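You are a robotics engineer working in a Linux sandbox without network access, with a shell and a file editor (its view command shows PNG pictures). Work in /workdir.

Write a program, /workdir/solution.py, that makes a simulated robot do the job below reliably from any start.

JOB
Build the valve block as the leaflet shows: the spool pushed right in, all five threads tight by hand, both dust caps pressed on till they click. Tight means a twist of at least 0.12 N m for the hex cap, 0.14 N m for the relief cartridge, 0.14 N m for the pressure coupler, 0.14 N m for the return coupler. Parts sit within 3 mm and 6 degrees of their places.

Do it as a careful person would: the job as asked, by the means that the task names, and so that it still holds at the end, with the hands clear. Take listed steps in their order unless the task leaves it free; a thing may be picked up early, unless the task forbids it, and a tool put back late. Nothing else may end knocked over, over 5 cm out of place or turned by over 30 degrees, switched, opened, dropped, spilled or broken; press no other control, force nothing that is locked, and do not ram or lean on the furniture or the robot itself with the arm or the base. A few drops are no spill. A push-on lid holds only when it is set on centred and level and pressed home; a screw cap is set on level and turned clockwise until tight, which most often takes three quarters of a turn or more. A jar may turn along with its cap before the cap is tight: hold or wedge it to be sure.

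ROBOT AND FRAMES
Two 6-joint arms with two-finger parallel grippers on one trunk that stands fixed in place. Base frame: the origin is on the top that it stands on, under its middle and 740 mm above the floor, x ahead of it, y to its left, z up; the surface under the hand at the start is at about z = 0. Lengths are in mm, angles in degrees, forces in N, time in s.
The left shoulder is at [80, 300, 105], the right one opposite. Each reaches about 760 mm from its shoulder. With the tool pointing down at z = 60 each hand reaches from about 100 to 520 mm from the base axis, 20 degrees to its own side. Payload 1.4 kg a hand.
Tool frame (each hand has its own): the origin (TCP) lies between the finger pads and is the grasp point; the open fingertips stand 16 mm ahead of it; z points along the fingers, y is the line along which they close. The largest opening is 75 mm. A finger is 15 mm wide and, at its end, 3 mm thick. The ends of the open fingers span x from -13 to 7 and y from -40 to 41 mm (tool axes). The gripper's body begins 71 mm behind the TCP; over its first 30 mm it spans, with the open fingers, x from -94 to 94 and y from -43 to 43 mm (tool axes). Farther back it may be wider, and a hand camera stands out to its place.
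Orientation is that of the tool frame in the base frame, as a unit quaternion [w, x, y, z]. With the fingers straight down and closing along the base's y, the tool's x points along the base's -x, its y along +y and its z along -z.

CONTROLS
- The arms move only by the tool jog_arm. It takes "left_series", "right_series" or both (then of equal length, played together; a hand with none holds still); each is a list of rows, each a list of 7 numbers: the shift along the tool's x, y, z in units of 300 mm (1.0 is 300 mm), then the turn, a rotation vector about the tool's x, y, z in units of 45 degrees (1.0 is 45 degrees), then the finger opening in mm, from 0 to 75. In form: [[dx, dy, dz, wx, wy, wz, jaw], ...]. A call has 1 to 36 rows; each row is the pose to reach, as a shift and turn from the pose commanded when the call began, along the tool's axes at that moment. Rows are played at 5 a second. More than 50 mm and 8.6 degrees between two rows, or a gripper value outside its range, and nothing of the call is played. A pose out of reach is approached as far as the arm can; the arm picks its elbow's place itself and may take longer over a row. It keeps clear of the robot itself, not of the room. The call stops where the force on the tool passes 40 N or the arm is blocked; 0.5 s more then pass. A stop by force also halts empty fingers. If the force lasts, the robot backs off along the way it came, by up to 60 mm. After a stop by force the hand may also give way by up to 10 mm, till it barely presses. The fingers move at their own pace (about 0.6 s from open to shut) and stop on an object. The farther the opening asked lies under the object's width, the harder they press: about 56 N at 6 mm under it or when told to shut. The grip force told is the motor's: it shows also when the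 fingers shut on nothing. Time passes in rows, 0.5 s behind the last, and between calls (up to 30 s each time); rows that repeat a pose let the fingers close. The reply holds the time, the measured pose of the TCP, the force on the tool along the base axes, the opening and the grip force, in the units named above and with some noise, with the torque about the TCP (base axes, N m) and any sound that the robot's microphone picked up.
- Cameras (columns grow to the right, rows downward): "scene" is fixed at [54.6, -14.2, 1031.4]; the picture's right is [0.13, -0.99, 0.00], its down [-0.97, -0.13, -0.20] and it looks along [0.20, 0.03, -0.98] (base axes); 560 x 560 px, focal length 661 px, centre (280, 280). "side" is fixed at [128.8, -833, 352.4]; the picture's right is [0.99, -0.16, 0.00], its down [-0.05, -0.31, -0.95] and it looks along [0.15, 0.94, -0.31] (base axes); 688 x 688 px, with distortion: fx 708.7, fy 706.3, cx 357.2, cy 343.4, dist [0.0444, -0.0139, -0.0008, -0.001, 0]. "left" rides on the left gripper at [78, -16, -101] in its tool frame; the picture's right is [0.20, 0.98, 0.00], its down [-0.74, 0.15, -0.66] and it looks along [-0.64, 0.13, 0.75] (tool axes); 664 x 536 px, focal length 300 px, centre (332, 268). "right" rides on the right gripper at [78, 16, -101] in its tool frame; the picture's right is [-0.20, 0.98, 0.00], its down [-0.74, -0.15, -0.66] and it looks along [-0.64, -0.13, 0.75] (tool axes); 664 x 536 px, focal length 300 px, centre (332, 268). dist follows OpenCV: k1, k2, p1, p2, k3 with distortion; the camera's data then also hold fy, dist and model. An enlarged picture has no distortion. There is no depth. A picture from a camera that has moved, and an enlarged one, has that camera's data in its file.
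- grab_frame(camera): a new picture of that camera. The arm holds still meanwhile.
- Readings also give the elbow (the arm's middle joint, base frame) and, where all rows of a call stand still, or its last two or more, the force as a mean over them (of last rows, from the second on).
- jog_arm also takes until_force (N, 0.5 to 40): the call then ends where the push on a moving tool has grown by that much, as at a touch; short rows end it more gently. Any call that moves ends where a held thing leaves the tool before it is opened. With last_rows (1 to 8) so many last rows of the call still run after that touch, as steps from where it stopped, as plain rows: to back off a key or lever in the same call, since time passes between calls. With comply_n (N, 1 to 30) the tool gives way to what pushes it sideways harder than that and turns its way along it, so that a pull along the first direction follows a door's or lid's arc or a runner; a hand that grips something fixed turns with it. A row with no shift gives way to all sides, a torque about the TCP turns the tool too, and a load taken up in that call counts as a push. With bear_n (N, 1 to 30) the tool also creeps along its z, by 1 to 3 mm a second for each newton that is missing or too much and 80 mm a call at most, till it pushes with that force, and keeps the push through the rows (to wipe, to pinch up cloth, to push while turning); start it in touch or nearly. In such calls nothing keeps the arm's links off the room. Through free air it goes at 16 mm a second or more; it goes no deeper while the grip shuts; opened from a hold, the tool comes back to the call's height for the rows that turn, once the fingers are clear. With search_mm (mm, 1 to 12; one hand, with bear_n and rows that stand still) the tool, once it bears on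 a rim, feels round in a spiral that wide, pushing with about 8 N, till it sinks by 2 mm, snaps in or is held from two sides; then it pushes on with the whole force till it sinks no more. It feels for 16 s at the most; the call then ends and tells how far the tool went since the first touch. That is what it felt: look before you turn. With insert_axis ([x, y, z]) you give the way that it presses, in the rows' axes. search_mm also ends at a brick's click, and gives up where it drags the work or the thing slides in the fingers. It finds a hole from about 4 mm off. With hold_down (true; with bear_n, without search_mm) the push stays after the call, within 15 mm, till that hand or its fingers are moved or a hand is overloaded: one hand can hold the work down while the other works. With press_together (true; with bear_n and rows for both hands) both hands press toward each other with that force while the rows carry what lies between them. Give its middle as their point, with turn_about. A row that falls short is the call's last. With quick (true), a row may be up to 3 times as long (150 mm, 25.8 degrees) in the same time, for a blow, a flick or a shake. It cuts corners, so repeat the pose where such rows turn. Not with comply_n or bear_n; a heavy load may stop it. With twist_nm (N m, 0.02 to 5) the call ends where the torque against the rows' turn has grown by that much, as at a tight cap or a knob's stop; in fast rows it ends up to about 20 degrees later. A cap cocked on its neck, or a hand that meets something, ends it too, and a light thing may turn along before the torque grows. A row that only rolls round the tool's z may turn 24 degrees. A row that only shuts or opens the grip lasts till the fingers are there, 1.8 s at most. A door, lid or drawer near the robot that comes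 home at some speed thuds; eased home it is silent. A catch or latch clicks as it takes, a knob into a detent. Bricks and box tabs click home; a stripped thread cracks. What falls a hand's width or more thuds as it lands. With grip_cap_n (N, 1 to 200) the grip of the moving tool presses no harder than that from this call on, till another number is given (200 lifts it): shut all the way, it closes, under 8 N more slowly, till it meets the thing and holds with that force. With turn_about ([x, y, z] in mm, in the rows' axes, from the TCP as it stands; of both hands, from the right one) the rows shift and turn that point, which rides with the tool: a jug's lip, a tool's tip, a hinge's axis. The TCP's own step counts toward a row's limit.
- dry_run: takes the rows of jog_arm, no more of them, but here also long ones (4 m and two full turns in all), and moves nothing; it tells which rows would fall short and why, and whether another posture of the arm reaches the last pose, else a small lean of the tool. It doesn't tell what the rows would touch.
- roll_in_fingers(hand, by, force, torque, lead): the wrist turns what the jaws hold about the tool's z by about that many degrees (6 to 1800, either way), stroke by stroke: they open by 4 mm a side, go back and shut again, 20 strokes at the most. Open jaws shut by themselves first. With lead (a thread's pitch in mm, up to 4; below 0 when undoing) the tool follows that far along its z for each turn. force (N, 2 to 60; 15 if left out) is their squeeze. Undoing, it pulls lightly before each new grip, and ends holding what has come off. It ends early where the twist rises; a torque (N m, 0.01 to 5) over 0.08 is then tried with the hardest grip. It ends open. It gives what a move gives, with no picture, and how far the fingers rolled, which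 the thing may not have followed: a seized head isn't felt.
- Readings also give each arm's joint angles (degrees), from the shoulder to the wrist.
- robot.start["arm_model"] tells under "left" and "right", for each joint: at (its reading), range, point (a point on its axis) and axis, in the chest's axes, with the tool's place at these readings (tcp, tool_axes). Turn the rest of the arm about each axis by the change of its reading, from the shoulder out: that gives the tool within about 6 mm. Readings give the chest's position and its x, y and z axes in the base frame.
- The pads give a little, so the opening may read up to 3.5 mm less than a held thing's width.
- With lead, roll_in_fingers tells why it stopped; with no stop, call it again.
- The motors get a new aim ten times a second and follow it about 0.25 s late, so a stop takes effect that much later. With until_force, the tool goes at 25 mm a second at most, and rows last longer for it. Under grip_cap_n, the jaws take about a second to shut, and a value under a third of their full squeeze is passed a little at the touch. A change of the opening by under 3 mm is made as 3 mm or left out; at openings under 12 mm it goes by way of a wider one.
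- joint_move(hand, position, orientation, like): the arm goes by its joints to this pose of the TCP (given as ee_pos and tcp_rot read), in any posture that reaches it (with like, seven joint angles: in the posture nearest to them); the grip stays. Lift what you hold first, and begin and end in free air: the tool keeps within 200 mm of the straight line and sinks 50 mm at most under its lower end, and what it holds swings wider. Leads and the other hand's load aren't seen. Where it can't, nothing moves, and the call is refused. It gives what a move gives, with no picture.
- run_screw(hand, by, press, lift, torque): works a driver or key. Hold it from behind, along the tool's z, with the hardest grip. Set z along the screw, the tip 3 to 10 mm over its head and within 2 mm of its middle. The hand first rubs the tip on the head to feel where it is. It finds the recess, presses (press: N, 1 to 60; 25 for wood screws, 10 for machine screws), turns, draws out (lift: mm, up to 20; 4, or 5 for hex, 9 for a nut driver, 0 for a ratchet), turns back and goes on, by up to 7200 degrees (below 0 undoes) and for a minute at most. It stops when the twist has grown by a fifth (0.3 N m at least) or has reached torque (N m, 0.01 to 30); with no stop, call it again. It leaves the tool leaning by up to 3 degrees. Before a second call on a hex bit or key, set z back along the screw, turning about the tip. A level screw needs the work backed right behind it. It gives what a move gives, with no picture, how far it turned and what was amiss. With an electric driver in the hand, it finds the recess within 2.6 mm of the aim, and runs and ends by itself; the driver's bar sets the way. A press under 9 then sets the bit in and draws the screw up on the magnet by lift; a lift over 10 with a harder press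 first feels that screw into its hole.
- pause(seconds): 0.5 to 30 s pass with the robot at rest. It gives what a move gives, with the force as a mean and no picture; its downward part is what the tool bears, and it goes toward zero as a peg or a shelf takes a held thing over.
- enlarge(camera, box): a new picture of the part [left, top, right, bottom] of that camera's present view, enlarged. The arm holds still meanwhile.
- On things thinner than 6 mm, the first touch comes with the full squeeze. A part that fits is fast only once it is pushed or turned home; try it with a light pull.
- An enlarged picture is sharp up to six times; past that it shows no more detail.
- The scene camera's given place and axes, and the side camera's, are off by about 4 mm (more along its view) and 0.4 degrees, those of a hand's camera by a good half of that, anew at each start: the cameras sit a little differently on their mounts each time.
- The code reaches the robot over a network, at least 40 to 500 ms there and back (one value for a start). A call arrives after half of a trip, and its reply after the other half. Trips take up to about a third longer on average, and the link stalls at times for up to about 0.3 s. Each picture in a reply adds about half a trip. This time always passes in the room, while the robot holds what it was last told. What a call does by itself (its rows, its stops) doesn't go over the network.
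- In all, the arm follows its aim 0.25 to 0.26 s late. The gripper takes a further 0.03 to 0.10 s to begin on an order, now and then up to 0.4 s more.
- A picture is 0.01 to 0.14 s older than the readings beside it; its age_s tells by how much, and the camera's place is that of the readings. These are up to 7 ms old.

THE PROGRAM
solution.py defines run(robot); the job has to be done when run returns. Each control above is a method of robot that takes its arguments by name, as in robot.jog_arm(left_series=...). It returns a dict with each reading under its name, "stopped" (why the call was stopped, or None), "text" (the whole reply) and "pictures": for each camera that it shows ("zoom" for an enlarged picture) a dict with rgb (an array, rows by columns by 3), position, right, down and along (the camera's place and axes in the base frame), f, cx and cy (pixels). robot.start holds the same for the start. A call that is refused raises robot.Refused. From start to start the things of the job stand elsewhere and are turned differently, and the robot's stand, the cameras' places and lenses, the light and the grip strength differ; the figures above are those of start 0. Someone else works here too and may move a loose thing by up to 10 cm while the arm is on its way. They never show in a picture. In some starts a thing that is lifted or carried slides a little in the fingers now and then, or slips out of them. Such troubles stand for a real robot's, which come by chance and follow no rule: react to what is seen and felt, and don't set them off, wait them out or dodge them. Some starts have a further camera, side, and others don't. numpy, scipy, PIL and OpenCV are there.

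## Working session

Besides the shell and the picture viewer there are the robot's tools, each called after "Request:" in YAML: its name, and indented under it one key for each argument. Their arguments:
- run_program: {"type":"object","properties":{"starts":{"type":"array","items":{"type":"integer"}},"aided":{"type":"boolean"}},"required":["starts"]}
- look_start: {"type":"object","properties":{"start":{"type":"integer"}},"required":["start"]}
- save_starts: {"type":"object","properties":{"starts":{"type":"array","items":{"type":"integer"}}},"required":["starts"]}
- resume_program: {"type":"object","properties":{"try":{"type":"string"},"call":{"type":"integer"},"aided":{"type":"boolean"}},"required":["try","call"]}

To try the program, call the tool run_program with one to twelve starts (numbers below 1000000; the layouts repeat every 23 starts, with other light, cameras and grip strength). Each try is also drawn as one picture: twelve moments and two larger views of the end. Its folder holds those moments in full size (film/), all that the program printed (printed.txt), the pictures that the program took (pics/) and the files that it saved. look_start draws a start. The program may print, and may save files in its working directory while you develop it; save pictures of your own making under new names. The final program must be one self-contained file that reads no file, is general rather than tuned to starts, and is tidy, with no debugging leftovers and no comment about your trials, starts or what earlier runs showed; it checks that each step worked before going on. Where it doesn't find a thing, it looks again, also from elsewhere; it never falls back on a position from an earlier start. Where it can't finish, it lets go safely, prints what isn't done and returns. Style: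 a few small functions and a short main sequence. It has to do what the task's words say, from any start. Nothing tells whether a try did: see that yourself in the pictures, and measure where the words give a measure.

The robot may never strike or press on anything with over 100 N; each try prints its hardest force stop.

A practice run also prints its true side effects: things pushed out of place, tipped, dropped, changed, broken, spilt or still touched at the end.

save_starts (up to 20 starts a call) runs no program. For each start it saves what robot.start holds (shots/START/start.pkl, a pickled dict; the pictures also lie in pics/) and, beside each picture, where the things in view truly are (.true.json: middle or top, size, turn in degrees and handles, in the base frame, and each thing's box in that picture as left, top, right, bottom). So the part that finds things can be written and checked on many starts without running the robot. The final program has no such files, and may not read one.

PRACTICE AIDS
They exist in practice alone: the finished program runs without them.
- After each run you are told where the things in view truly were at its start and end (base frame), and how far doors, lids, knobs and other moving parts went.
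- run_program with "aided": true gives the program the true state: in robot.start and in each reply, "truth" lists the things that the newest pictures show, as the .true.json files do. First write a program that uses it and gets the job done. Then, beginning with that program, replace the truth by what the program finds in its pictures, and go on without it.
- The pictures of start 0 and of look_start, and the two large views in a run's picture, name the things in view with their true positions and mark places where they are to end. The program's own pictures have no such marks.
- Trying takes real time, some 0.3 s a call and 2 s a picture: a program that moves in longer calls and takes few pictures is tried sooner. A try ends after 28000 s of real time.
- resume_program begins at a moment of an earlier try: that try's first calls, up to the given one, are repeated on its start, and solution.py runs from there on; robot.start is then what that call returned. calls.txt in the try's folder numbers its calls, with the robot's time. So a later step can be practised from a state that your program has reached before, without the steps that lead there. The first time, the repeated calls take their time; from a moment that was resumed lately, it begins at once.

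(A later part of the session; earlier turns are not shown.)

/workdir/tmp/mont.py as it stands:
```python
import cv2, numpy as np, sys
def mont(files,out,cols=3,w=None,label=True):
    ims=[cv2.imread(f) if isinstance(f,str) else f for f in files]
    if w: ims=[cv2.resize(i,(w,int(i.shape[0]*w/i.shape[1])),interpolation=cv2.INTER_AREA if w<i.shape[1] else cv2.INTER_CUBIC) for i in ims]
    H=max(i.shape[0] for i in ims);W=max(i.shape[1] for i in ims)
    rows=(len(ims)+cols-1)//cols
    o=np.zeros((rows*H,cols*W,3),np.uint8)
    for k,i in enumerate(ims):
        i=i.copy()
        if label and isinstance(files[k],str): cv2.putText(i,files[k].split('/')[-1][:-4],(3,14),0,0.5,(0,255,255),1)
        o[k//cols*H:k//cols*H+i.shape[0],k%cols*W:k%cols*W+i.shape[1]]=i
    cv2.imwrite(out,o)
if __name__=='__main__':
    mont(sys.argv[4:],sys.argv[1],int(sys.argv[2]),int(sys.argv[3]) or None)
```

```bash
cd /workdir; for s in 16 13 11; do tmp/L 012_start$s 200; echo; done
```

```text
92.2 spool right 70 35.568774406768796
97.2 pre 0.13 [0.75 -0.02 -0.02]
102.1 grip 22.9 26.3
105.4 in hand 0.66 [-1.15 -0.86 0.46] [0.09 -0.21 0.51] w 22.9
108.4 reg 0.15 [0. 0. 0.]
109.5 in hand 0.67 [-0.08 -0.01 0.1] [-0.01 -0.02 -0.02] w 22.9
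118.8 above [-1.06 -0.45 1.68 -0.27 0.25 0.]
121.2 feed F 0 stride 4 amp 0 [4.35 -1.94 0.59 -0. -0.85] [0.7, -1.0, -1.4]
123.2 feed F 0 stride 1.6 amp 0 [4.46 -2.01 0.49 -0.27 -0.63] [-1.5, -3.8, -1.6]
127.7 feed F 1 stride 1.5 amp 1.5 [2.38 -0.79 -2.01 -0.24 0.18] [-1.5, -1.1, -0.9]
130.4 feed F 1 stride 3.7 amp 0 [1.48 0.78 -6.56 0.2 -0.06] [-0.9, -2.6, -2.0]
132.4 feed F 1 stride 6.8 amp 0 [1.35 0.45 -14.76 -0.23 0.05] [-1.7, -5.0, -3.3]
134.6 feed F 1 stride 10.0 amp 0 [1.13 0.6 -25.62 0.1 0.27] [-1.3, -1.9, -1.7]
136.9 feed F 1 stride 10.0 amp 0 [0.95 0.4 -36.37 0.05 0.33] [-0.2, -3.2, -2.9]
139.9 feed F 1 stride 10.0 amp 0 [0.85 0.78 -46.59 0.12 0.11] [-0.4, -3.5, -1.4]
142.3 feed F 1 stride 10.0 amp 0 [0.88 0.57 -57.02 0.1 -0.05] [-1.3, -3.1, -1.7]
144.6 feed F 1 stride 10.0 amp 0 [0.84 0.49 -66.54 0.21 -0.11] [-0.2, -3.6, -1.0]
147.0 feed F 1 stride 10.0 amp 0 [1.66 0.62 -71.38 0.41 -0.73] [-0.9, -6.4, 0.0]
151.1 released
153.5 truth [((58.0, -0.0, 38.0), 90, 180.0)]
161.2 hex cap left 0 0.95638855053475
164.7 pre 0.71 [1.15 -0.3 -0.1]
169.6 grip 21.2 26.3
172.2 in hand 0.74 [-0.43 -1. -0.13] [-0.24 0.04 -0.18] w 21.2
180.4 reg 0.83 [0.03 0.86 0.09]
181.4 in hand 0.76 [0.12 -0.04 -0.09] [0.1 0.25 0.06] w 21.2
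182.8 above [-0.05 -0.55 1.59 0.05 0.08 0.]
185.2 feed F 0 stride 4 amp 0 [-0.32 -0.47 -1. -0.07 0.07] [-0.9, -1.6, 3.4]
187.3 feed F 0 stride 3.9 amp 0 [-0.31 -0.42 -1.12 -0.08 0.08] [-0.1, -1.5, 7.2]
192.6 feed F 1 stride 1.5 amp 1.5 [-0.23 -0.34 -1.05 0.11 0.] [-2.6, 1.5, 3.3]
198.2 feed F 2 stride 1.5 amp 3.0 [-0.32 -0.17 -1.42 -0.1 0.09] [-3.3, 0.8, 1.8]
203.7 feed F 3 stride 1.5 amp 1.5 [-0.18 -0.3 -1.77 -0.07 -0.01] [-2.4, 0.8, 4.3]
207.4 released
209.6 truth [((-52.0, -28.0, 68.0), 0, -130.0), ((-299.0, 92.0, 10.0), 0, 98.0)]
210.7 strokes left 15 190 180
225.8 t 0 119.8 -1.8 0.77 0.01 21.4 None
241.8 t 1 120.1 -2.3 0.47 0.08 21.4 None
261.1 t 2 120.0 -2.8 0.46 0.03 21.4 None
278.3 t 3 119.8 -3.3 0.76 0.05 21.4 None
295.9 t 4 119.6 -3.8 0.76 0.04 21.4 None
313.5 t 5 119.8 -4.3 0.45 0.06 21.4 None
331.6 t 6 119.5 -4.8 0.56 0.03 21.4 None
349.6 t 7 119.9 -5.3 0.34 0.1 21.4 None
367.2 t 8 119.4 -5.8 0.75 0.08 21.4 None
384.3 t 9 119.8 -6.3 0.54 0.06 21.4 None
403.1 t 10 119.9 -6.8 0.45 0.03 21.4 None
422.4 t 11 99.6 -7.3 -0.1 0.01 21.4 the left arm was stopped: None
431.7 t 12 1.6 -7.7 -0.1 -0.01 23.8 the left arm was stopped: None
440.2 t 13 1.2 -7.7 -0.1 -0.03 23.1 the left arm was stopped: None
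448.1 t 14 0.6 -7.7 0.01 0.0 22.5 the left arm was stopped: None
456.3 t 15 -0.5 -7.7 0.09 0.05 21.8 the left arm was stopped: None
466.0 t 16 4.9 -7.7 0.1 0.02 22.2 the left arm was stopped: None
474.2 t 17 0.2 -7.7 -0.01 -0.03 21.4 the left arm was stopped: None
482.2 t 18 0.5 -7.7 0.0 0.02 21.4 the left arm was stopped: None
490.5 t 19 0.6 -7.7 -0.0 0.0 21.4 the left arm was stopped: None
499.8 t 20 0.4 -7.7 -0.11 -0.06 21.4 the left arm was stopped: None
507.4 t 21 -0.1 -7.7 -0.1 -0.06 21.4 the left arm was stopped: None
514.8 twist 0.1 0.3 0.4 -0.0 0.03 -0.01 21.1 54.3 the left arm was stopped: None ((-52.0, -28.0, 62.0), 0, -130.0)
521.6 twist 0.15 0.4 0.5 0.0 0.06 0.04 21.1 54.0 the left arm was stopped: None ((-52.0, -28.0, 62.0), 0, -130.0)
527.1 twist 0.2 0.5 0.6 0.01 0.0 0.0 21.1 53.8 the left arm was stopped: None ((-52.0, -28.0, 62.0), 0, -130.0)
532.9 twist 0.25 0.6 0.7 0.0 0.01 0.04 21.1 54.1 the left arm was stopped: None ((-52.0, -28.0, 62.0), 0, -130.0)
539.2 twist 0.3 0.7 0.6 -0.0 0.07 0.04 21.1 54.2 the left arm was stopped: None ((-52.0, -28.0, 62.0), 0, -130.0)
546.3 twist 0.4 0.6 0.7 0.0 0.04 0.05 21.1 54.3 the left arm was stopped: None ((-52.0, -28.0, 62.0), 0, -130.0)
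557.3 twist 0.6 0.7 1.9 0.09 0.05 0.11 21.2 54.1 the left arm was stopped: None ((-52.0, -28.0, 62.0), 0, -130.0)
570.4 twist 0.9 1.9 27.6 4.09 0.2 0.73 23.9 54.4 None ((-52.0, -28.0, 62.0), 0, -131.0)
583.7 twist 1.3 27.5 57.1 0.66 0.18 0.1 21.3 53.9 None ((-52.0, -28.0, 62.0), 0, -130.0)
597.3 twist 2 57.2 81.8 4.9 0.01 0.9 23.7 53.9 None ((-52.0, -28.0, 62.0), 0, -131.0)
609.4 twist 3 81.5 110.3 1.55 0.28 0.18 22.4 54.3 None ((-52.0, -28.0, 62.0), 0, -130.0)

83.9 spool right 55 23.468730023670894
88.4 pre 0.72 [-0.01 -0.36 -0.28]
91.7 grip 22.9 27.0
94.8 in hand 0.5 [-0.8 0.07 1.06] [0.04 1.39 0.29] w 22.9
99.7 reg 0.54 [-0.46 -0.47 -1.03]
101.0 in hand 0.54 [-0.5 -0.03 0.38] [0.01 -0.13 -0.07] w 22.9
105.1 above [0.43 0.34 3.36 0.03 -0.31 0.]
107.0 feed F 0 stride 4 amp 0 [4.99 -3.13 1.8 0.03 -0.76] [-1.6, -1.4, -1.1]
109.5 feed F 0 stride 2.3 amp 0 [2.03 -1.14 0.46 0.07 -0.36] [0.4, -0.6, -1.9]
111.4 feed F 0 stride 2.0 amp 0 [1.71 -0.57 0.24 0.08 -0.32] [-1.5, -0.5, -1.6]
115.7 feed F 1 stride 1.5 amp 1.5 [2.83 -1.52 -0.66 -0.02 -0.03] [-3.5, -0.5, -2.0]
121.0 feed F 2 stride 1.5 amp 3.0 [1.52 1.03 -3.18 -0.17 0.02] [-2.8, -0.3, -3.1]
123.4 feed F 2 stride 3.8 amp 0 [1.77 0.56 -7.53 0.02 -0.2] [-0.6, -2.6, -0.7]
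126.6 feed F 2 stride 6.5 amp 0 [1.5 0.57 -15.4 -0.21 -0.05] [-2.4, -1.2, -1.5]
128.9 feed F 2 stride 10.0 amp 0 [1.13 0.68 -26.97 -0.22 0.24] [-1.1, -1.5, -2.4]
131.3 feed F 2 stride 10.0 amp 0 [1.25 0.58 -38.81 -0.18 0.19] [-1.9, -2.3, -2.3]
134.2 feed F 2 stride 10.0 amp 0 [1.01 0.74 -51.44 -0.12 0.28] [-1.9, -1.6, -2.1]
136.5 feed F 2 stride 10.0 amp 0 [1.26 0.58 -63.5 -0.01 0.15] [-2.4, -1.9, -1.2]
139.1 feed F 2 stride 10.0 amp 0 [1.54 0.91 -71.85 0.38 -0.18] [-1.7, -4.7, -0.8]
143.0 released
145.5 truth [((58.0, 0.0, 38.0), 90, -180.0)]
150.8 return coupler left 50 22.163109743239087
159.3 pre 0.35 [0.1 -1. -0.23]
164.3 grip 0.0 7.8
166.9 in hand 0.06 [0.01 0.5 0.06] [0.11 -0.62 0.33] w 0.0
173.0 reg 0.91 [0.4 -1.3 1.53]
173.9 in hand 0.01 [0.58 -0.66 0.42] [0.12 0.55 0.45] w 0.0
176.0 above [-0.08 0.26 0.53 -0.2 0.07 0.]
177.4 feed F 0 stride 4 amp 0 [-0.33 -1.08 -4.54 -0.27 0.17] [1.2, -0.2, 0.6]
179.8 released
182.2 truth [((114.0, 141.0, 14.0), 88, -5.0)]
183.2 strokes left 0 120 180
197.1 t 0 180.0 -4.5 0.23 0.05 0.0 None
212.1 t 1 179.8 -5.3 0.44 0.02 0.7 None
226.4 t 2 179.8 -6.0 0.43 0.03 0.0 None
240.3 t 3 179.9 -6.8 0.33 0.0 0.0 None
254.5 t 4 179.9 -7.5 0.32 0.04 0.7 None
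267.8 t 5 180.1 -8.3 0.22 0.03 0.0 None
282.2 t 6 180.2 -9.0 0.12 0.01 0.0 None
296.6 t 7 179.9 -9.8 0.42 0.04 0.7 None
310.8 t 8 180.1 -10 0.12 -0.01 0.0 None
326.2 twist 0.1 -0.1 29.7 0.45 -0.04 0.04 0.0 44.8 None ((114.0, 141.0, 14.0), 88, -5.0)
333.0 twist 0.15 29.7 59.8 0.24 0.06 -0.03 0.0 44.8 None ((114.0, 141.0, 14.0), 88, -5.0)
340.6 twist 0.2 59.8 89.8 0.29 0.07 0.0 0.0 44.8 None ((114.0, 141.0, 14.0), 88, -5.0)
348.0 twist 0.25 89.8 119.7 0.35 0.03 0.04 0.0 44.2 None ((114.0, 141.0, 14.0), 88, -5.0)
355.4 twist 0.3 119.8 150.1 0.14 0.06 0.06 0.0 45.1 None ((114.0, 141.0, 14.0), 88, -5.0)
364.1 blue dust cap left -15 6.192756532412091
369.8 pre 0.48 [1.99 -1.58 0.32]
372.5 grip 24.6 26.6
375.2 in hand 0.53 [-1. 0.27 -1.22] [0.04 1.8 -0.03] w 24.6
382.6 reg 0.84 [0.51 1.25 1.07]
383.9 in hand 0.48 [0.25 -0.03 -0.4] [-0.01 -0.09 -0.06] w 24.6
388.3 above [-0.07 -0.28 2.47 -0.02 0.14 -0.]
390.4 feed F 0 stride 4 amp 0 [-0.57 0.08 -1.23 -0.1 0.16] [1.8, -1.8, 1.2]
393.0 feed F 0 stride 5.6 amp 0 [-0.87 0.05 -8.3 -0.09 0.16] [2.7, -3.8, 1.6]
395.1 feed F 0 stride 10.0 amp 0 [0.56 -1.13 -17.72 -0.14 0.03] [1.8, -2.9, 2.6]
398.3 released
400.6 truth [((31.0, 28.0, 69.0), 61, 131.0)]

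83.9 spool right -60 45.503826734697
88.6 pre 0.59 [0.61 0.91 0.26]
92.3 grip 23.2 25.3
96.2 in hand 0.58 [0.19 -1.2 0.7] [0.15 0.4 -0.6] w 23.2
99.6 reg 0.0 [0. 0. 0.]
101.3 in hand 0.55 [0.01 -0.02 -0.06] [0. -0.15 -0.02] w 23.2
112.9 above [1.46 -1.37 2.26 0.06 -0.13 0.]
115.0 feed F 0 stride 4 amp 0 [2.4 -0.85 -0.41 0.14 -0.44] [0.7, -0.9, -1.6]
117.5 feed F 0 stride 4.0 amp 0 [4.37 -0.34 -0.68 -0. -0.84] [1.4, -3.2, -0.5]
123.1 feed F 1 stride 1.5 amp 1.5 [1.78 -1.03 -2.45 -0.01 -0.08] [-1.2, 1.8, -0.5]
125.5 feed F 1 stride 2.7 amp 0 [0.86 -0.4 -5.46 -0.14 -0.28] [0.6, -1.0, -2.0]
128.4 feed F 1 stride 4.5 amp 0 [1.55 -0.6 -8.91 0.12 -0.33] [0.3, -0.9, -0.6]
130.7 feed F 1 stride 5.2 amp 0 [1.76 -0.93 -13.68 -0.01 -0.31] [2.1, -2.4, -0.2]
133.1 feed F 1 stride 7.2 amp 0 [1.33 -0.75 -21.08 0.02 0.04] [2.3, -1.7, -1.0]
136.3 feed F 1 stride 10.0 amp 0 [1.19 -0.62 -31.03 -0.14 -0.15] [4.1, -1.4, -0.6]
139.0 feed F 1 stride 10.0 amp 0 [1.2 -0.28 -41.14 -0.13 -0.11] [3.8, -1.8, -0.7]
141.6 feed F 1 stride 10.0 amp 0 [1.01 0.14 -50.48 -0.01 -0.01] [1.9, -2.4, 0.5]
144.3 feed F 1 stride 10.0 amp 0 [0.53 -0.07 -60.52 -0.07 0.01] [2.3, -1.1, 0.1]
147.6 feed F 1 stride 10.0 amp 0 [0.19 0.36 -69.82 -0.01 0.07] [3.1, -3.4, 1.3]
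150.5 feed F 1 stride 10.0 amp 0 [2.2 0.62 -71.18 0.37 -1.26] [-1.0, -12.8, 5.8]
154.9 released
157.9 truth [((58.0, 0.0, 38.0), 90, 180.0)]
165.7 pressure coupler right 50 24.9547516541001
170.3 pre 0.69 [-0.84 0.35 -0.69]
175.5 grip 14.8 26.4
178.6 in hand 0.79 [0.28 -0.44 0.88] [0.05 -0.2 0.78] w 14.8
189.4 reg 0.85 [0.99 -1.49 -0.11]
190.9 in hand 0.77 [0.23 0.04 -0.18] [-0.08 0.31 -0.05] w 14.8
196.4 above [0.3 -0.27 2.42 -0.19 0.04 -0.]
198.7 feed F 0 stride 4 amp 0 [0.72 -0.3 -3.6 -0.13 0.18] [-1.0, -1.3, 0.8]
201.2 feed F 0 stride 9.0 amp 0 [1.41 1.2 -4.05 1.25 -0.39] [-1.7, -1.7, 3.6]
205.5 released
207.9 truth [((-30.0, 29.0, 78.0), 0, 70.0)]
208.9 strokes right 0 320 180
228.6 t 0 179.5 -4.0 0.59 0.01 15.2 None
251.9 t 1 179.6 -4.8 0.59 0.08 15.2 None
276.6 t 2 179.4 -5.5 0.69 0.07 15.2 None
299.4 t 3 179.4 -6.3 0.79 0.07 15.2 None
324.6 t 4 179.6 -7.0 0.59 0.06 15.2 None
348.8 t 5 179.6 -7.8 0.49 0.07 15.2 None
373.1 t 6 179.7 -8.5 0.49 0.07 15.2 None
398.9 t 7 171.9 -9.3 -0.09 -0.01 15.2 the right arm was stopped: None
409.4 twist 0.1 51.6 51.9 -0.0 -0.08 -0.06 14.8 53.3 the right arm was stopped: None ((-30.0, 29.0, 72.0), 0, 85.0)
417.8 twist 0.15 51.9 53.5 -0.0 -0.03 -0.03 14.8 52.8 the right arm was stopped: None ((-30.0, 29.0, 72.0), 0, 84.0)
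428.6 twist 0.2 53.5 57.8 0.0 -0.04 -0.04 14.8 53.2 the right arm was stopped: None ((-30.0, 29.0, 72.0), 0, 80.0)
445.1 twist 0.25 57.8 74.5 0.0 -0.01 -0.03 14.8 52.8 the right arm was stopped: None ((-30.0, 29.0, 72.0), 0, 70.0)
457.3 twist 0.3 74.5 77.1 -0.1 0.02 -0.04 14.8 52.5 the right arm was stopped: None ((-30.0, 29.0, 72.0), 0, 70.0)
467.9 twist 0.4 77.1 79.0 0.0 -0.04 -0.01 14.8 52.9 the right arm was stopped: None ((-30.0, 29.0, 72.0), 0, 70.0)
490.5 twist 0.6 79.0 106.0 3.05 0.03 0.44 14.8 52.6 None ((-30.0, 29.0, 72.0), 0, 70.0)
505.6 twist 0.9 106.0 133.8 2.25 0.12 0.31 14.8 53.3 None ((-30.0, 29.0, 72.0), 0, 70.0)
520.1 twist 1.3 133.8 162.0 2.01 0.08 0.28 14.8 52.9 None ((-30.0, 29.0, 72.0), 0, 70.0)
538.7 twist 2 41.6 70.1 1.73 -0.03 0.27 14.8 52.6 None ((-30.0, 29.0, 72.0), 0, 70.0)
553.3 twist 3 70.1 97.9 2.23 0.09 0.32 14.8 53.1 None ((-30.0, 29.0, 72.0), 0, 70.0)
```

```bash
cd /workdir; python3 tmp/mont.py tmp/m1.png 4 480 runs/012_start13/d00[4789].jpg runs/012_start16/d00[24].jpg runs/012_start11/d00[24].jpg; sed -n '125,140p' runs/012_start11/calls.txt | tr '\n' ';'
```

```text
125 252.8 s jog_arm;126 258.8 s jog_arm;127 261.4 s jog_arm;128 271.7 s jog_arm;129 273.2 s jog_arm;130 274.4 s jog_arm;131 280.4 s jog_arm;132 283.0 s jog_arm;133 293.2 s jog_arm;134 294.2 s jog_arm;135 295.4 s jog_arm;136 301.4 s jog_arm;137 304.5 s jog_arm;138 313.9 s jog_arm;139 314.9 s jog_arm;140 316.1 s jog_arm;
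```

View /workdir/tmp/m1.png

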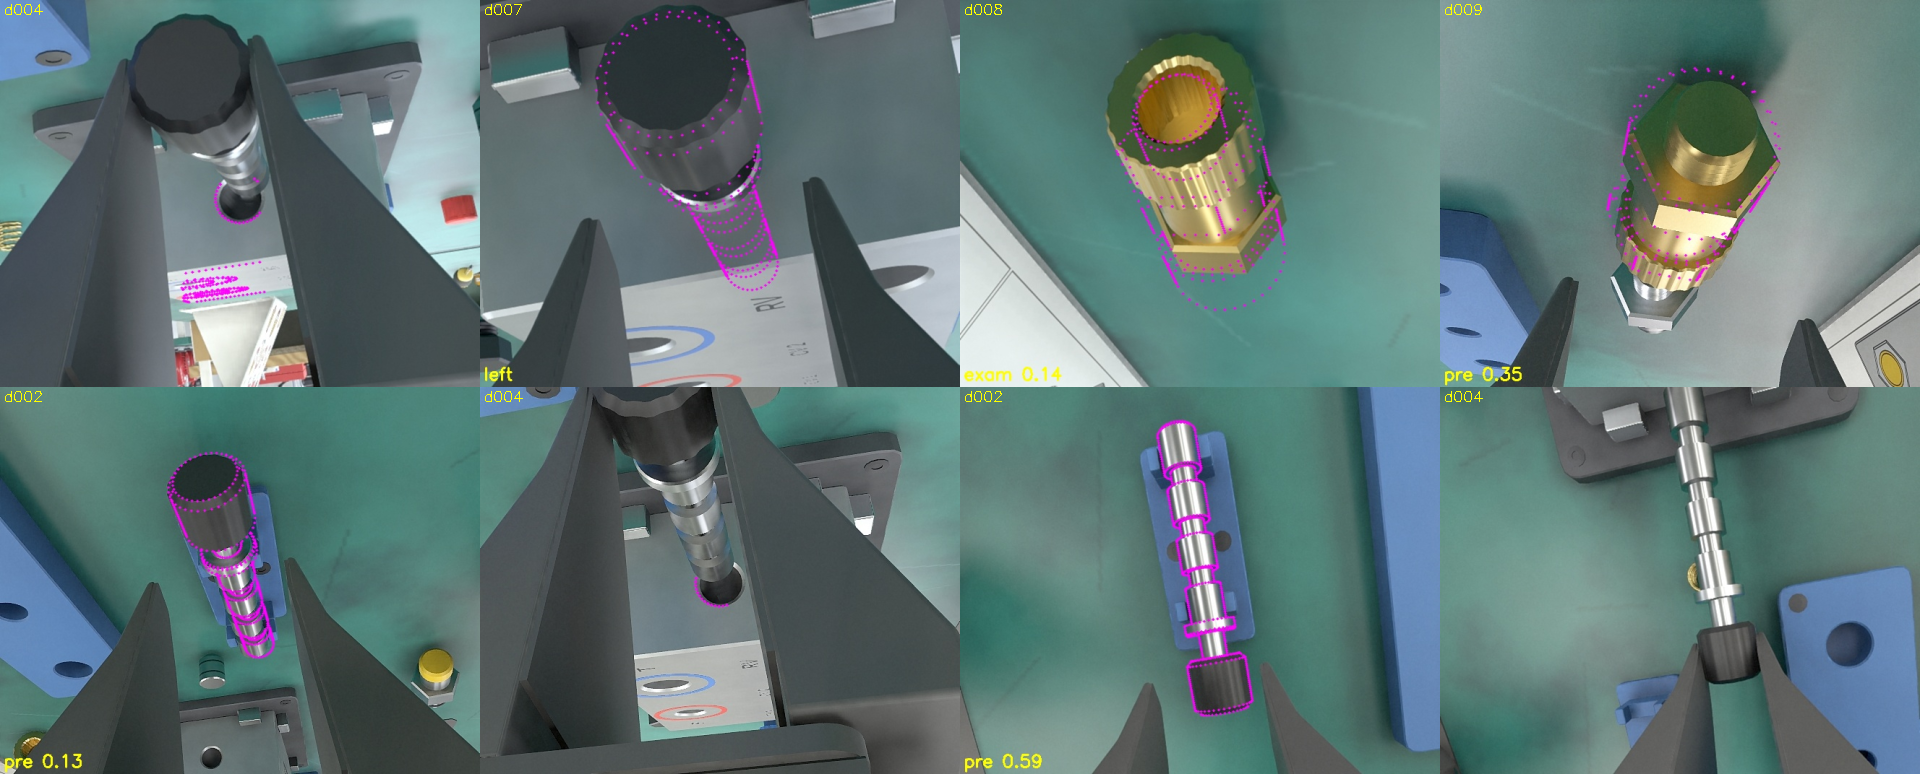

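```bash
cd /workdir; ls; wc -l src/*.py *.py; cat src/a_geometry.py src/a_things.py src/b_picture.py
```

```text
__pycache__
blockfit.py
build.py
core.py
dev.py
exp.py
lib.py
pics
runs
shots
solution.py
src
start0
tmp
    88 src/a_geometry.py
    12 src/a_things.py
    70 src/b_picture.py
    75 src/c_kinematics.py
   171 src/d_arm.py
    92 src/e_shapes.py
    85 src/f_block.py
    55 src/g_parts.py
   139 src/h_bench.py
    51 src/i_plan.py
    77 blockfit.py
     5 build.py
   838 core.py
    42 dev.py
   171 exp.py
   106 lib.py
    18 solution.py
  2095 total
import itertools

import cv2
import numpy as np
from scipy.optimize import least_squares
from scipy.spatial import ConvexHull
from scipy.spatial.transform import Rotation

X, Y, Z = np.eye(3)
RANDOM = np.random.default_rng(0)


class Setback(Exception):
    """A step did not work out and has to be looked at again."""


# ---------------------------------------------------------------- geometry (mm, degrees)

def pose(shift=(0, 0, 0), turn=(0, 0, 0)):
    """4x4 poses from shifts and rotation vectors; both may be stacks."""
    turn = np.radians(turn)
    angle = np.linalg.norm(turn, axis=-1)[..., None, None] / np.pi
    skew = np.cross(np.eye(3), turn[..., None, :])
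    out = np.zeros(np.broadcast_shapes(np.shape(shift), turn.shape)[:-1] + (4, 4))
    out[..., :3, :3] = np.eye(3) + np.sinc(angle) * skew + np.sinc(angle / 2) ** 2 / 2 * skew @ skew
    out[..., :3, 3] = shift
    out[..., 3, 3] = 1
    return out


def spin(axis, angles):
    return pose(turn=np.multiply.outer(angles, axis))


def inv(a):
    return np.linalg.inv(a)


def twist(a):
    """Shift and rotation vector of a pose, or of each in a list."""
    return np.concatenate([a[..., :3, 3], Rotation.from_matrix(a[..., :3, :3]).as_rotvec(degrees=True)], -1)


def carry(a, points):
    """Points (n, 3) given in the frames a, in the frame that a is given in."""
    return points @ np.swapaxes(a[..., :3, :3], -1, -2) + a[..., None, :3, 3]


def norm(v):
    return np.linalg.norm(v, axis=-1)


def unit(v):
    return v / (norm(v)[..., None] + 1e-9)


def between(a, b, n):
    """n poses on the straight way from a (left out) to b."""
    share = np.arange(1, n + 1)[:, None] / n
    out = pose(turn=share * twist(b @ inv(a))[3:]) @ a
    out[:, :3, 3] = a[:3, 3] + share * (b[:3, 3] - a[:3, 3])
    return out


def align(a, b):
    """The pose a, moved onto b's origin and swung the shortest way onto its z axis."""
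    cross = np.cross(a[:3, 2], b[:3, 2])
    swing = unit(cross) * np.degrees(np.arctan2(norm(cross), a[:3, 2] @ b[:3, 2]))
    return pose(b[:3, 3], swing) @ pose(-a[:3, 3]) @ a


def solid(place, size, rounding=0.0):
    """A box about the frame's origin, with its upright edges rounded."""
    return inv(place), np.array(size) / 2, rounding


def distance(points, solids):
    """Signed distance from points (..., 3) to the nearest of the solids."""
    nearest = np.full(points.shape[:-1], 1e3)
    for to_local, half, rounding in solids:
        p = np.abs(points @ to_local[:3, :3].T + to_local[:3, 3]) - half
        x, y, z = p[..., 0] + rounding, p[..., 1] + rounding, p[..., 2]
        side = np.hypot(np.maximum(x, 0), np.maximum(y, 0)) + np.minimum(np.maximum(x, y), 0) - rounding
        gap = np.hypot(np.maximum(side, 0), np.maximum(z, 0)) + np.minimum(np.maximum(side, z), 0)
        nearest = np.minimum(nearest, gap)
    return nearest


# ---------------------------------------------------------------- the block and its station

# The block's frame: on the bench under its middle, x toward the spool's bore, y toward the ports P and T.
BLOCK = np.array([150.0, 96.0, 60.0])
PORTS = {"CV1": (-52, -28, 8.8), "CV2": (-2, -28, 8.8), "RV": (50, -28, 10.8), "P": (-30, 29, 7.8), "T": (30, 29, 9.8)}
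BORE = pose((75, 0, 38), Y * 90)  # the mouth of the spool's bore, z outward
RINGS = {"P": 15.75, "T": 17.75}  # radius of the red and of the blue ring
FIXTURES = [((0, 0), BLOCK), ((0, 0), (184, 130, 8)), ((0, 0), (166, 112, 19)), ((-195, 0), (106, 150, 18)),
            ((-305, 25), (48, 48, 16)), ((247, 50), (176, 56, 18)), ((234, -50), (83, 36, 22))]
LEAN = 25  # the leaflet's lean


# ---------------------------------------------------------------- pictures

class Picture:
    """An image and the camera that took it."""

    def __init__(self, data, camera=None, screens=()):
        self.rgb, self.screens = data["rgb"].astype(np.float32), screens
        self.size = np.array(self.rgb.shape[1::-1])
        self.focal = np.array([data["f"], data.get("fy", data["f"])])
        self.centre = np.array([data["cx"], data["cy"]]) - 0.5
        self.camera = pose(data["position"]) if camera is None else camera
        if camera is None:
            self.camera[:3, :3] = Rotation.from_matrix(np.c_[data["right"], data["down"], data["along"]]).as_matrix()

    def project(self, points):
        local = (points - self.camera[:3, 3]) @ self.camera[:3, :3]
        return local[..., :2] / np.maximum(local[..., 2:], 1e-3) * self.focal + self.centre

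    def shows(self, pixels, border=2):
        return ((pixels > border) & (pixels < self.size - 1 - border)).all(-1)

    def hides(self, points):
        """Which points lie behind one of the screens: convex bodies, given by their planes."""
        eye, hidden = self.camera[:3, 3], np.zeros(len(points), bool)
        for planes in self.screens:
            start, rate = planes[:, :3] @ eye + planes[:, 3] - 0.7, (points - eye) @ planes[:, :3].T
            cross = -start / np.where(rate == 0, 1e-9, rate)
            hidden |= np.where(rate < 0, cross, 0).max(1) < np.where(rate >= 0, cross, 1).min(1)
        return hidden

    def box(self, point, width):
        """The part of this view that holds so many mm about a point."""
        depth = (point - self.camera[:3, 3]) @ self.camera[:3, 2]
        half = self.size / 2 * np.clip(width * self.focal[1] / max(depth, 1) / self.size[1], 1 / 6, 1)
        middle = np.clip(self.project(point), half, self.size - half)
        return np.clip(np.r_[middle - half, middle + half].round(), 0, np.tile(self.size, 2)).astype(int).tolist()


def sample(image, pixels):
    """Interpolates an image at pixels (..., 2)."""
    flat = np.clip(pixels, -1, 5000).reshape(-1, 2).astype(np.float32)
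    rows = np.resize(flat, (len(flat) // 1024 + 1, 1024, 2))
    values = cv2.remap(image, rows, None, cv2.INTER_LINEAR, borderMode=cv2.BORDER_REPLICATE)
    return values.reshape(-1, *image.shape[2:])[:len(flat)].reshape(pixels.shape[:-1] + image.shape[2:])


def blur(image, sigma):
    return cv2.GaussianBlur(image, (0, 0), sigma)


def peak(profiles):
    """Place (between samples) and height of the highest point in each row; height 0 at the row's ends."""
    best = profiles[:, 1:-1].argmax(1) + 1
    before, top, after = (profiles[np.arange(len(best)), best + k] for k in (-1, 0, 1))
    place = best + np.clip((before - after) / (before - 2 * top + after - 1e-6) / 2, -0.5, 0.5)
    return place, top * (top >= np.maximum(before, after))


def crosswise(picture, points, tangents):
    """Pixels of points on curves, and the unit normals of these curves in the picture."""
    pixels = picture.project(points)
    return pixels, unit(picture.project(points + 0.05 * tangents) - pixels)[..., ::-1] * [-1, 1]


def pull(picture, place, points, normals):
    """How many pixels points of a thing move along their normals for each twist of its frame."""
    moved = picture.project(carry(place @ pose(np.eye(6)[:, :3] * 0.01, np.eye(6)[:, 3:] * 0.01), points))
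    return ((moved - picture.project(carry(place, points))) * normals).sum(-1).T / 0.01
```

```bash
cd /workdir; cat src/c_kinematics.py src/d_arm.py
```

```text
# ---------------------------------------------------------------- the arm's build

JOINTS = [0, 1, 3, 4, 5, 6]  # places of the six joints among the seven readings
AXES = np.array([Z, Y, Y, Y, X, Z])
LINKS = np.array([[0, 0, 0], [20, 0, 104.8], [0, 0, 264.1], [-60.2, 0, 244.9], [0, 0, 74], [0, 0, 0]])
TOOL = pose((44, 0, 166.25))
MASSES = [(1, 1.5, (0, 0, 132)), (2, 1.0, (-50, 0, 122)), (3, 0.5, (-30, 0, 50)), (5, 1.3, (0, 0, 55))]
FRICTION = np.array([0.25, 0.55, 0.5, 0.33, 0.33, 0.33])  # degrees by which a joint trails its aim
BACKLASH = np.array([0.17, 0, 0, 0, 0.07, 0.05])
STIFFNESS = np.array([1.4, 1.4, 1.4, 0.17, 0.17, 0.17])  # N m a degree
BODY_CORNERS = np.array(list(itertools.product((-100, 9), (-65, 65), (-200, -56))))
TIP = 16  # the fingertips' lead on the TCP


def chain(q):
    """Frames of the six links and the tool, on the arm's foot, for joint angles (..., 6)."""
    steps = pose(LINKS, AXES * q[..., None])
    frames = list(itertools.accumulate(np.moveaxis(steps, -3, 0), np.matmul))
    return np.stack(frames + [frames[-1] @ TOOL], -3)


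def unchain(tool):
    """Joint angles that put the tool at these poses; NaN where it is out of reach."""
    wrist = (tool @ inv(TOOL))[..., :3, 3]
    yaw = np.arctan2(wrist[..., 1], wrist[..., 0])
    r = spin(Z, -np.degrees(yaw)) @ tool
    pitch = np.arctan2(r[..., 0, 2], r[..., 2, 2]) % (2 * np.pi)
    out = norm(wrist[..., :2]) - LINKS[1, 0] - LINKS[4, 2] * np.sin(pitch)
    up = wrist[..., 2] - LINKS[1, 2] - LINKS[4, 2] * np.cos(pitch)
    upper, fore = norm(LINKS[2:4])
    cosine = (out ** 2 + up ** 2 - upper ** 2 - fore ** 2) / (2 * upper * fore)
    bend = np.arccos(np.where(np.abs(cosine) < 0.995, cosine, np.nan))
    shoulder = np.arctan2(out, up) - np.arctan2(fore * np.sin(bend), upper + fore * np.cos(bend))
    elbow = bend - np.arctan2(LINKS[3, 0], LINKS[3, 2])
    sway, roll = -np.arcsin(np.clip(r[..., 1, 2], -1, 1)), np.arctan2(r[..., 1, 0], r[..., 1, 1])
    return np.degrees(np.stack([yaw, shoulder, elbow, pitch - shoulder - elbow, sway, roll], -1))


def leverage(frames, point):
    """Axes of the joints, and how far a point on the tool moves for a radian of each."""
    axes = (frames[..., :6, :3, :3] @ AXES[..., None])[..., 0]
    return axes, np.cross(axes, point[..., None, :] - frames[..., :6, :3, 3])


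def own_weight(q):
    """Torque of the arm's weight on each joint, N m."""
    frames, torque = chain(q), 0
    for link, mass, middle in MASSES:
        moves = leverage(frames, carry(frames[..., link, :, :], np.array([middle]))[..., 0, :])[1]
        torque = torque - 0.00981 * mass * moves[..., 2] * (np.arange(6) <= link)
    return torque


def finger_outline(opening):
    """Points on the surface of both fingers, in the tool's frame."""
    # per station along the finger: z, heel's x, thickness
    stations = [(16, -6, 2), (12, -9, 4), (6, -14, 5), (0, -19, 6.5), (-8, -26, 8), (-18, -38, 11),
                (-30, -56, 15), (-42, -74, 19), (-55, -98, 22)]
    points = [(x, side * (opening / 2 + y), z) for z, heel, thick in stations for side in (-1, 1)
              for x, y in ((6.5, 0), (6.5, thick), (heel / 2 + 3, thick), (heel, 0), (heel, thick * 0.6))]
    return np.array(points)


def body_balls(side):
    """Balls (link, middle, radius) that cover the arm behind the fingers; link 6 is the tool."""
    balls = [(6, (x, y, -73), 17) for x in (-88, -60, -30, -2) for y in (-40, -14, 14, 40)]
    balls += [(6, (-44, 0, z), 33) for z in (-105, -135, -165)]
    balls += [(6, (88, side * 18, -112), 18), (6, (50, side * 12, -118), 9), (6, (15, side * 7, -121), 9)]
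    balls += [(3, (-70, 0, 72), 42), (3, (-40, 0, 72), 38), (3, (0, 0, 35), 38)]
    balls += [(2, (-60, 0, z), 38) for z in (245, 195, 145, 95, 45)]
    balls += [(1, (0, 0, z), 42) for z in (264, 210, 160, 110, 60)]
    balls += [(0, (20, 0, 105), 42), (0, (0, 0, 65), 42), (0, (0, 0, 25), 44)]
    return [np.array(column) for column in zip(*balls)]


# ---------------------------------------------------------------- one arm

# What a calibration finds: joint offsets, sag per N m, the foot's pose and the camera's seat.
ERROR_MEAN = np.r_[np.zeros(6), 0, 0.04, 0.08, 0.2, 0.6, 0, 0, 0, 0, 0, -0.4, 0, np.zeros(6)]
ERROR_SPREAD = np.r_[[2.5] * 6, 1e-3, 0.03, 0.08, 0.2, 0.5, 1e-3, 20, 20, 20, 0.6, 0.6, 1e-3, [2.5] * 3, [0.25] * 3]


class Arm:
    """Moves one arm by its calibrated model, and keeps track of what it was last told."""

    def __init__(self, robot, name):
        self.robot, self.name = robot, name
        self.side = 1 if name == "right" else -1
        self.signs = np.array([self.side, 1, 1, 1, self.side, self.side])
        model = robot.start["arm_model"][name]
        self.foot = pose(model["point"][0] * (X + Y))
        self.limits = np.sort([self.angles(ends) for ends in np.transpose(model["range"])], 0)
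        self.balls = body_balls(self.side)
        self.prior = np.array([ERROR_MEAN, ERROR_SPREAD])
        self.errors, self.fix, self.sightings = ERROR_MEAN, np.eye(4), []
        self.opening, self.load, self.joints = 75.0, None, self.angles(model["at"])
        self.read(robot.start)
        self.home = self.q
        self.mount = inv(self.read_pose(self.q)) @ Picture(robot.start["pictures"][name]).camera
        self.resync()

    def angles(self, readings):
        return (np.array(readings)[JOINTS] - [0, 0, 0, 0, 90, 0]) * self.signs

    def read_pose(self, q):
        return self.foot @ chain(q)[..., 6, :, :]

    def read(self, reply):
        """Takes in a reply; the TCP's place sharpens the coarser joint readings."""
        self.reply = reply
        q = self.angles(reply[self.name + "_joint angles"])
        frames = self.foot @ chain(q)
        moves = np.radians(leverage(frames, frames[6, :3, 3])[1])
        miss = reply[self.name + "_ee_pos"] - frames[6, :3, 3]
        self.q = q + moves @ np.linalg.solve(moves.T @ moves + 8 * np.eye(3), miss)
        self.joints = np.clip(self.joints, self.q - BACKLASH, self.q + BACKLASH)
        self.width = reply[self.name + "_opening"]

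    def resync(self):
        """Tells the arm to stay where it is, so that its aim is known again."""
        self.aim, self.strained = np.clip(self.q, self.limits[0] + 1, self.limits[1] - 1), np.zeros(6)
        tool = self.read_pose(self.aim)
        x, y, z, w = Rotation.from_matrix(tool[:3, :3]).as_quat().tolist()
        self.read(self.robot.joint_move(hand=self.name, position=tool[:3, 3].tolist(), orientation=[w, x, y, z],
                                        like=self.reply[self.name + "_joint angles"]))

    def frames(self, q, errors=None):
        """Where the links truly are at these readings."""
        errors = self.errors if errors is None else errors
        foot = self.foot @ pose(errors[12:15], errors[15:18])
        return foot @ chain(q + errors[:6] + errors[6:12] * own_weight(q))

    def ball_middles(self, frames):
        links, middles, _ = self.balls
        return carry(frames[..., links, :, :], middles[:, None])[..., 0, :]

    def screens(self):
        """The fingers and the gripper's body, as they stand in the camera's way."""
        fingers = finger_outline(self.width + 1)
        bodies = fingers[fingers[:, 1] > 0], fingers[fingers[:, 1] < 0], BODY_CORNERS
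        return [ConvexHull(carry(self.tool(), corners)).equations for corners in bodies]

    def seat(self, errors=None):
        """The camera's pose in the tool's frame."""
        errors = self.errors if errors is None else errors
        return pose(errors[18:21], errors[21:24]) @ self.mount

    def tool(self):
        return self.fix @ self.frames(self.joints)[6]

    def solve(self, tools):
        """Readings at which the tool truly has these poses."""
        foot = self.fix @ self.foot @ pose(self.errors[12:15], self.errors[15:18])
        q = unchain(inv(foot) @ tools) - self.errors[:6]
        return q - self.errors[6:12] * own_weight(q)

    def learn(self, block, seen, info):
        """Refits the model to one more picture, in which the block at its known place seemed to be at seen."""
        top = pose(BLOCK * Z)
        doubt = inv(info + 1e-3 * np.eye(6)) + np.diag([0.35] * 3 + [0.12] * 3) ** 2
        self.sightings.append((self.joints, inv(seen @ top) @ self.tool() @ self.seat(), np.linalg.cholesky(inv(doubt)).T))
        q, cameras, weights = map(np.array, zip(*self.sightings))

        def misses(errors):
            off = twist(cameras @ inv(self.frames(q, errors)[:, 6] @ self.seat(errors)) @ block @ top)
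            off = (weights @ off[..., None]).ravel()
            return np.r_[off / (1 + (off / 3) ** 2) ** 0.25, (errors - self.prior[0]) / self.prior[1]]

        self.errors = least_squares(misses, self.errors, x_scale=self.prior[1], max_nfev=12).x
        self.fix = np.eye(4)

    def leeway(self, q):
        """Degrees to the nearest joint stop; negative out of reach."""
        return np.nan_to_num(np.minimum(q - self.limits[0], self.limits[1] - q).min(-1), nan=-99)

    def send(self, aims, opening=None, **options):
        """Plays joint aims, one a row."""
        self.opening = self.opening if opening is None else float(np.clip(opening, 0, 75))
        ends = np.vstack([self.aim, aims])
        steps = twist(inv(self.read_pose(ends[:-1])) @ self.read_pose(ends[1:]))
        splits = np.maximum(norm(steps[:, :3]) / 45, norm(steps[:, 3:]) / 8).astype(int) + 1
        aims = np.vstack([np.linspace(a, b, n + 1)[1:] for a, b, n in zip(ends, aims, splits)])
        for first in range(0, len(aims), 36):
            part = aims[first:first + 36]
            steps = inv(self.read_pose(self.aim)) @ self.read_pose(part)
            rows = [[*row, self.opening] for row in (twist(steps) / ([300] * 3 + [45] * 3)).tolist()]
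            self.read(self.robot.jog_arm(**{self.name + "_series": rows}, **options))
            self.aim = part[-1]
            if self.reply["stopped"]:
                self.resync()
                raise Setback(f"the {self.name} arm was stopped: {self.reply['stopped']}")

    def follow(self, path, opening=None, push=np.zeros(3), **options):
        """Goes through these postures, aiming ahead of each joint by its friction.

        A push (N) at the TCP takes a further lead, as the joints are springs."""
        aims, last, lead = [], self.joints, self.aim - self.strained - self.joints
        for q in path:
            lead = np.clip(lead + 4 * (q - last), -FRICTION - BACKLASH, FRICTION + BACKLASH)
            aims.append(q + lead)
            last = q
        frames = self.frames(np.array(path))
        strained = leverage(frames, frames[:, 6, :3, 3])[1] @ push / 1000 / STIFFNESS
        share = np.minimum(np.arange(1, len(path) + 1) / min(len(path), 3), 1)[:, None]
        aims, self.strained = aims + share * strained + (1 - share) * self.strained, strained[-1]
        self.send(aims, opening, **options)

    def glide(self, tool, step=20.0, opening=None):
        """Moves the tool in a straight line, by so many mm a row."""
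        now = self.tool()
        way = twist(inv(now) @ tool)
        path = self.solve(between(now, tool, int(max(norm(way[:3]) / step, norm(way[3:]) / 6)) + 1))
        if self.leeway(path).min() < -1:
            raise Setback(f"the {self.name} arm can't follow that line")
        self.follow(path, opening)

    def settle(self, tool, within=0.5, point=np.zeros(3), weights=(1, 1, 0.5)):
        """Creeps up on a pose till a point on the tool is that near to its place."""
        goal = self.solve(tool)
        for _ in range(8):
            now = self.tool()
            if norm((carry(tool, point[None]) - carry(now, point[None]))[0] * weights) < within:
                return
            axes, moves = leverage(self.frames(self.joints), carry(now, point[None])[0])
            miss, lead = goal - self.joints, self.aim - self.q
            share = np.r_[(carry(tool, point[None]) - carry(now, point[None]))[0], 0]
            wrist = np.where(np.abs(miss[3:]) > 0.25, miss[3:], 0)
            arm = np.linalg.lstsq(np.radians(moves[:3].T), share[:3] - np.radians(wrist @ moves[3:]), rcond=1e-2)[0]
            miss = np.r_[arm, wrist]
            way = np.sign(miss)
            taut = np.maximum(way * lead, 0.8 * FRICTION) + BACKLASH - way * (self.q - self.joints)
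            self.send([np.where(np.abs(miss) > 0.035, self.q + miss + way * taut, self.aim)])

    def grip(self, opening, force=200):
        self.send([self.aim], opening, grip_cap_n=force)

    def look(self, point=None, width=None):
        """A picture from the hand; with a point, so many mm about it, enlarged."""
        camera = self.tool() @ self.seat()
        if point is None:
            return Picture(self.robot.grab_frame(camera=self.name)["pictures"][self.name], camera, self.screens())
        whole = Picture(self.robot.start["pictures"][self.name], camera)
        reply = self.robot.enlarge(camera=self.name, box=whole.box(point, width))
        return Picture(reply["pictures"]["zoom"], camera, self.screens())
```

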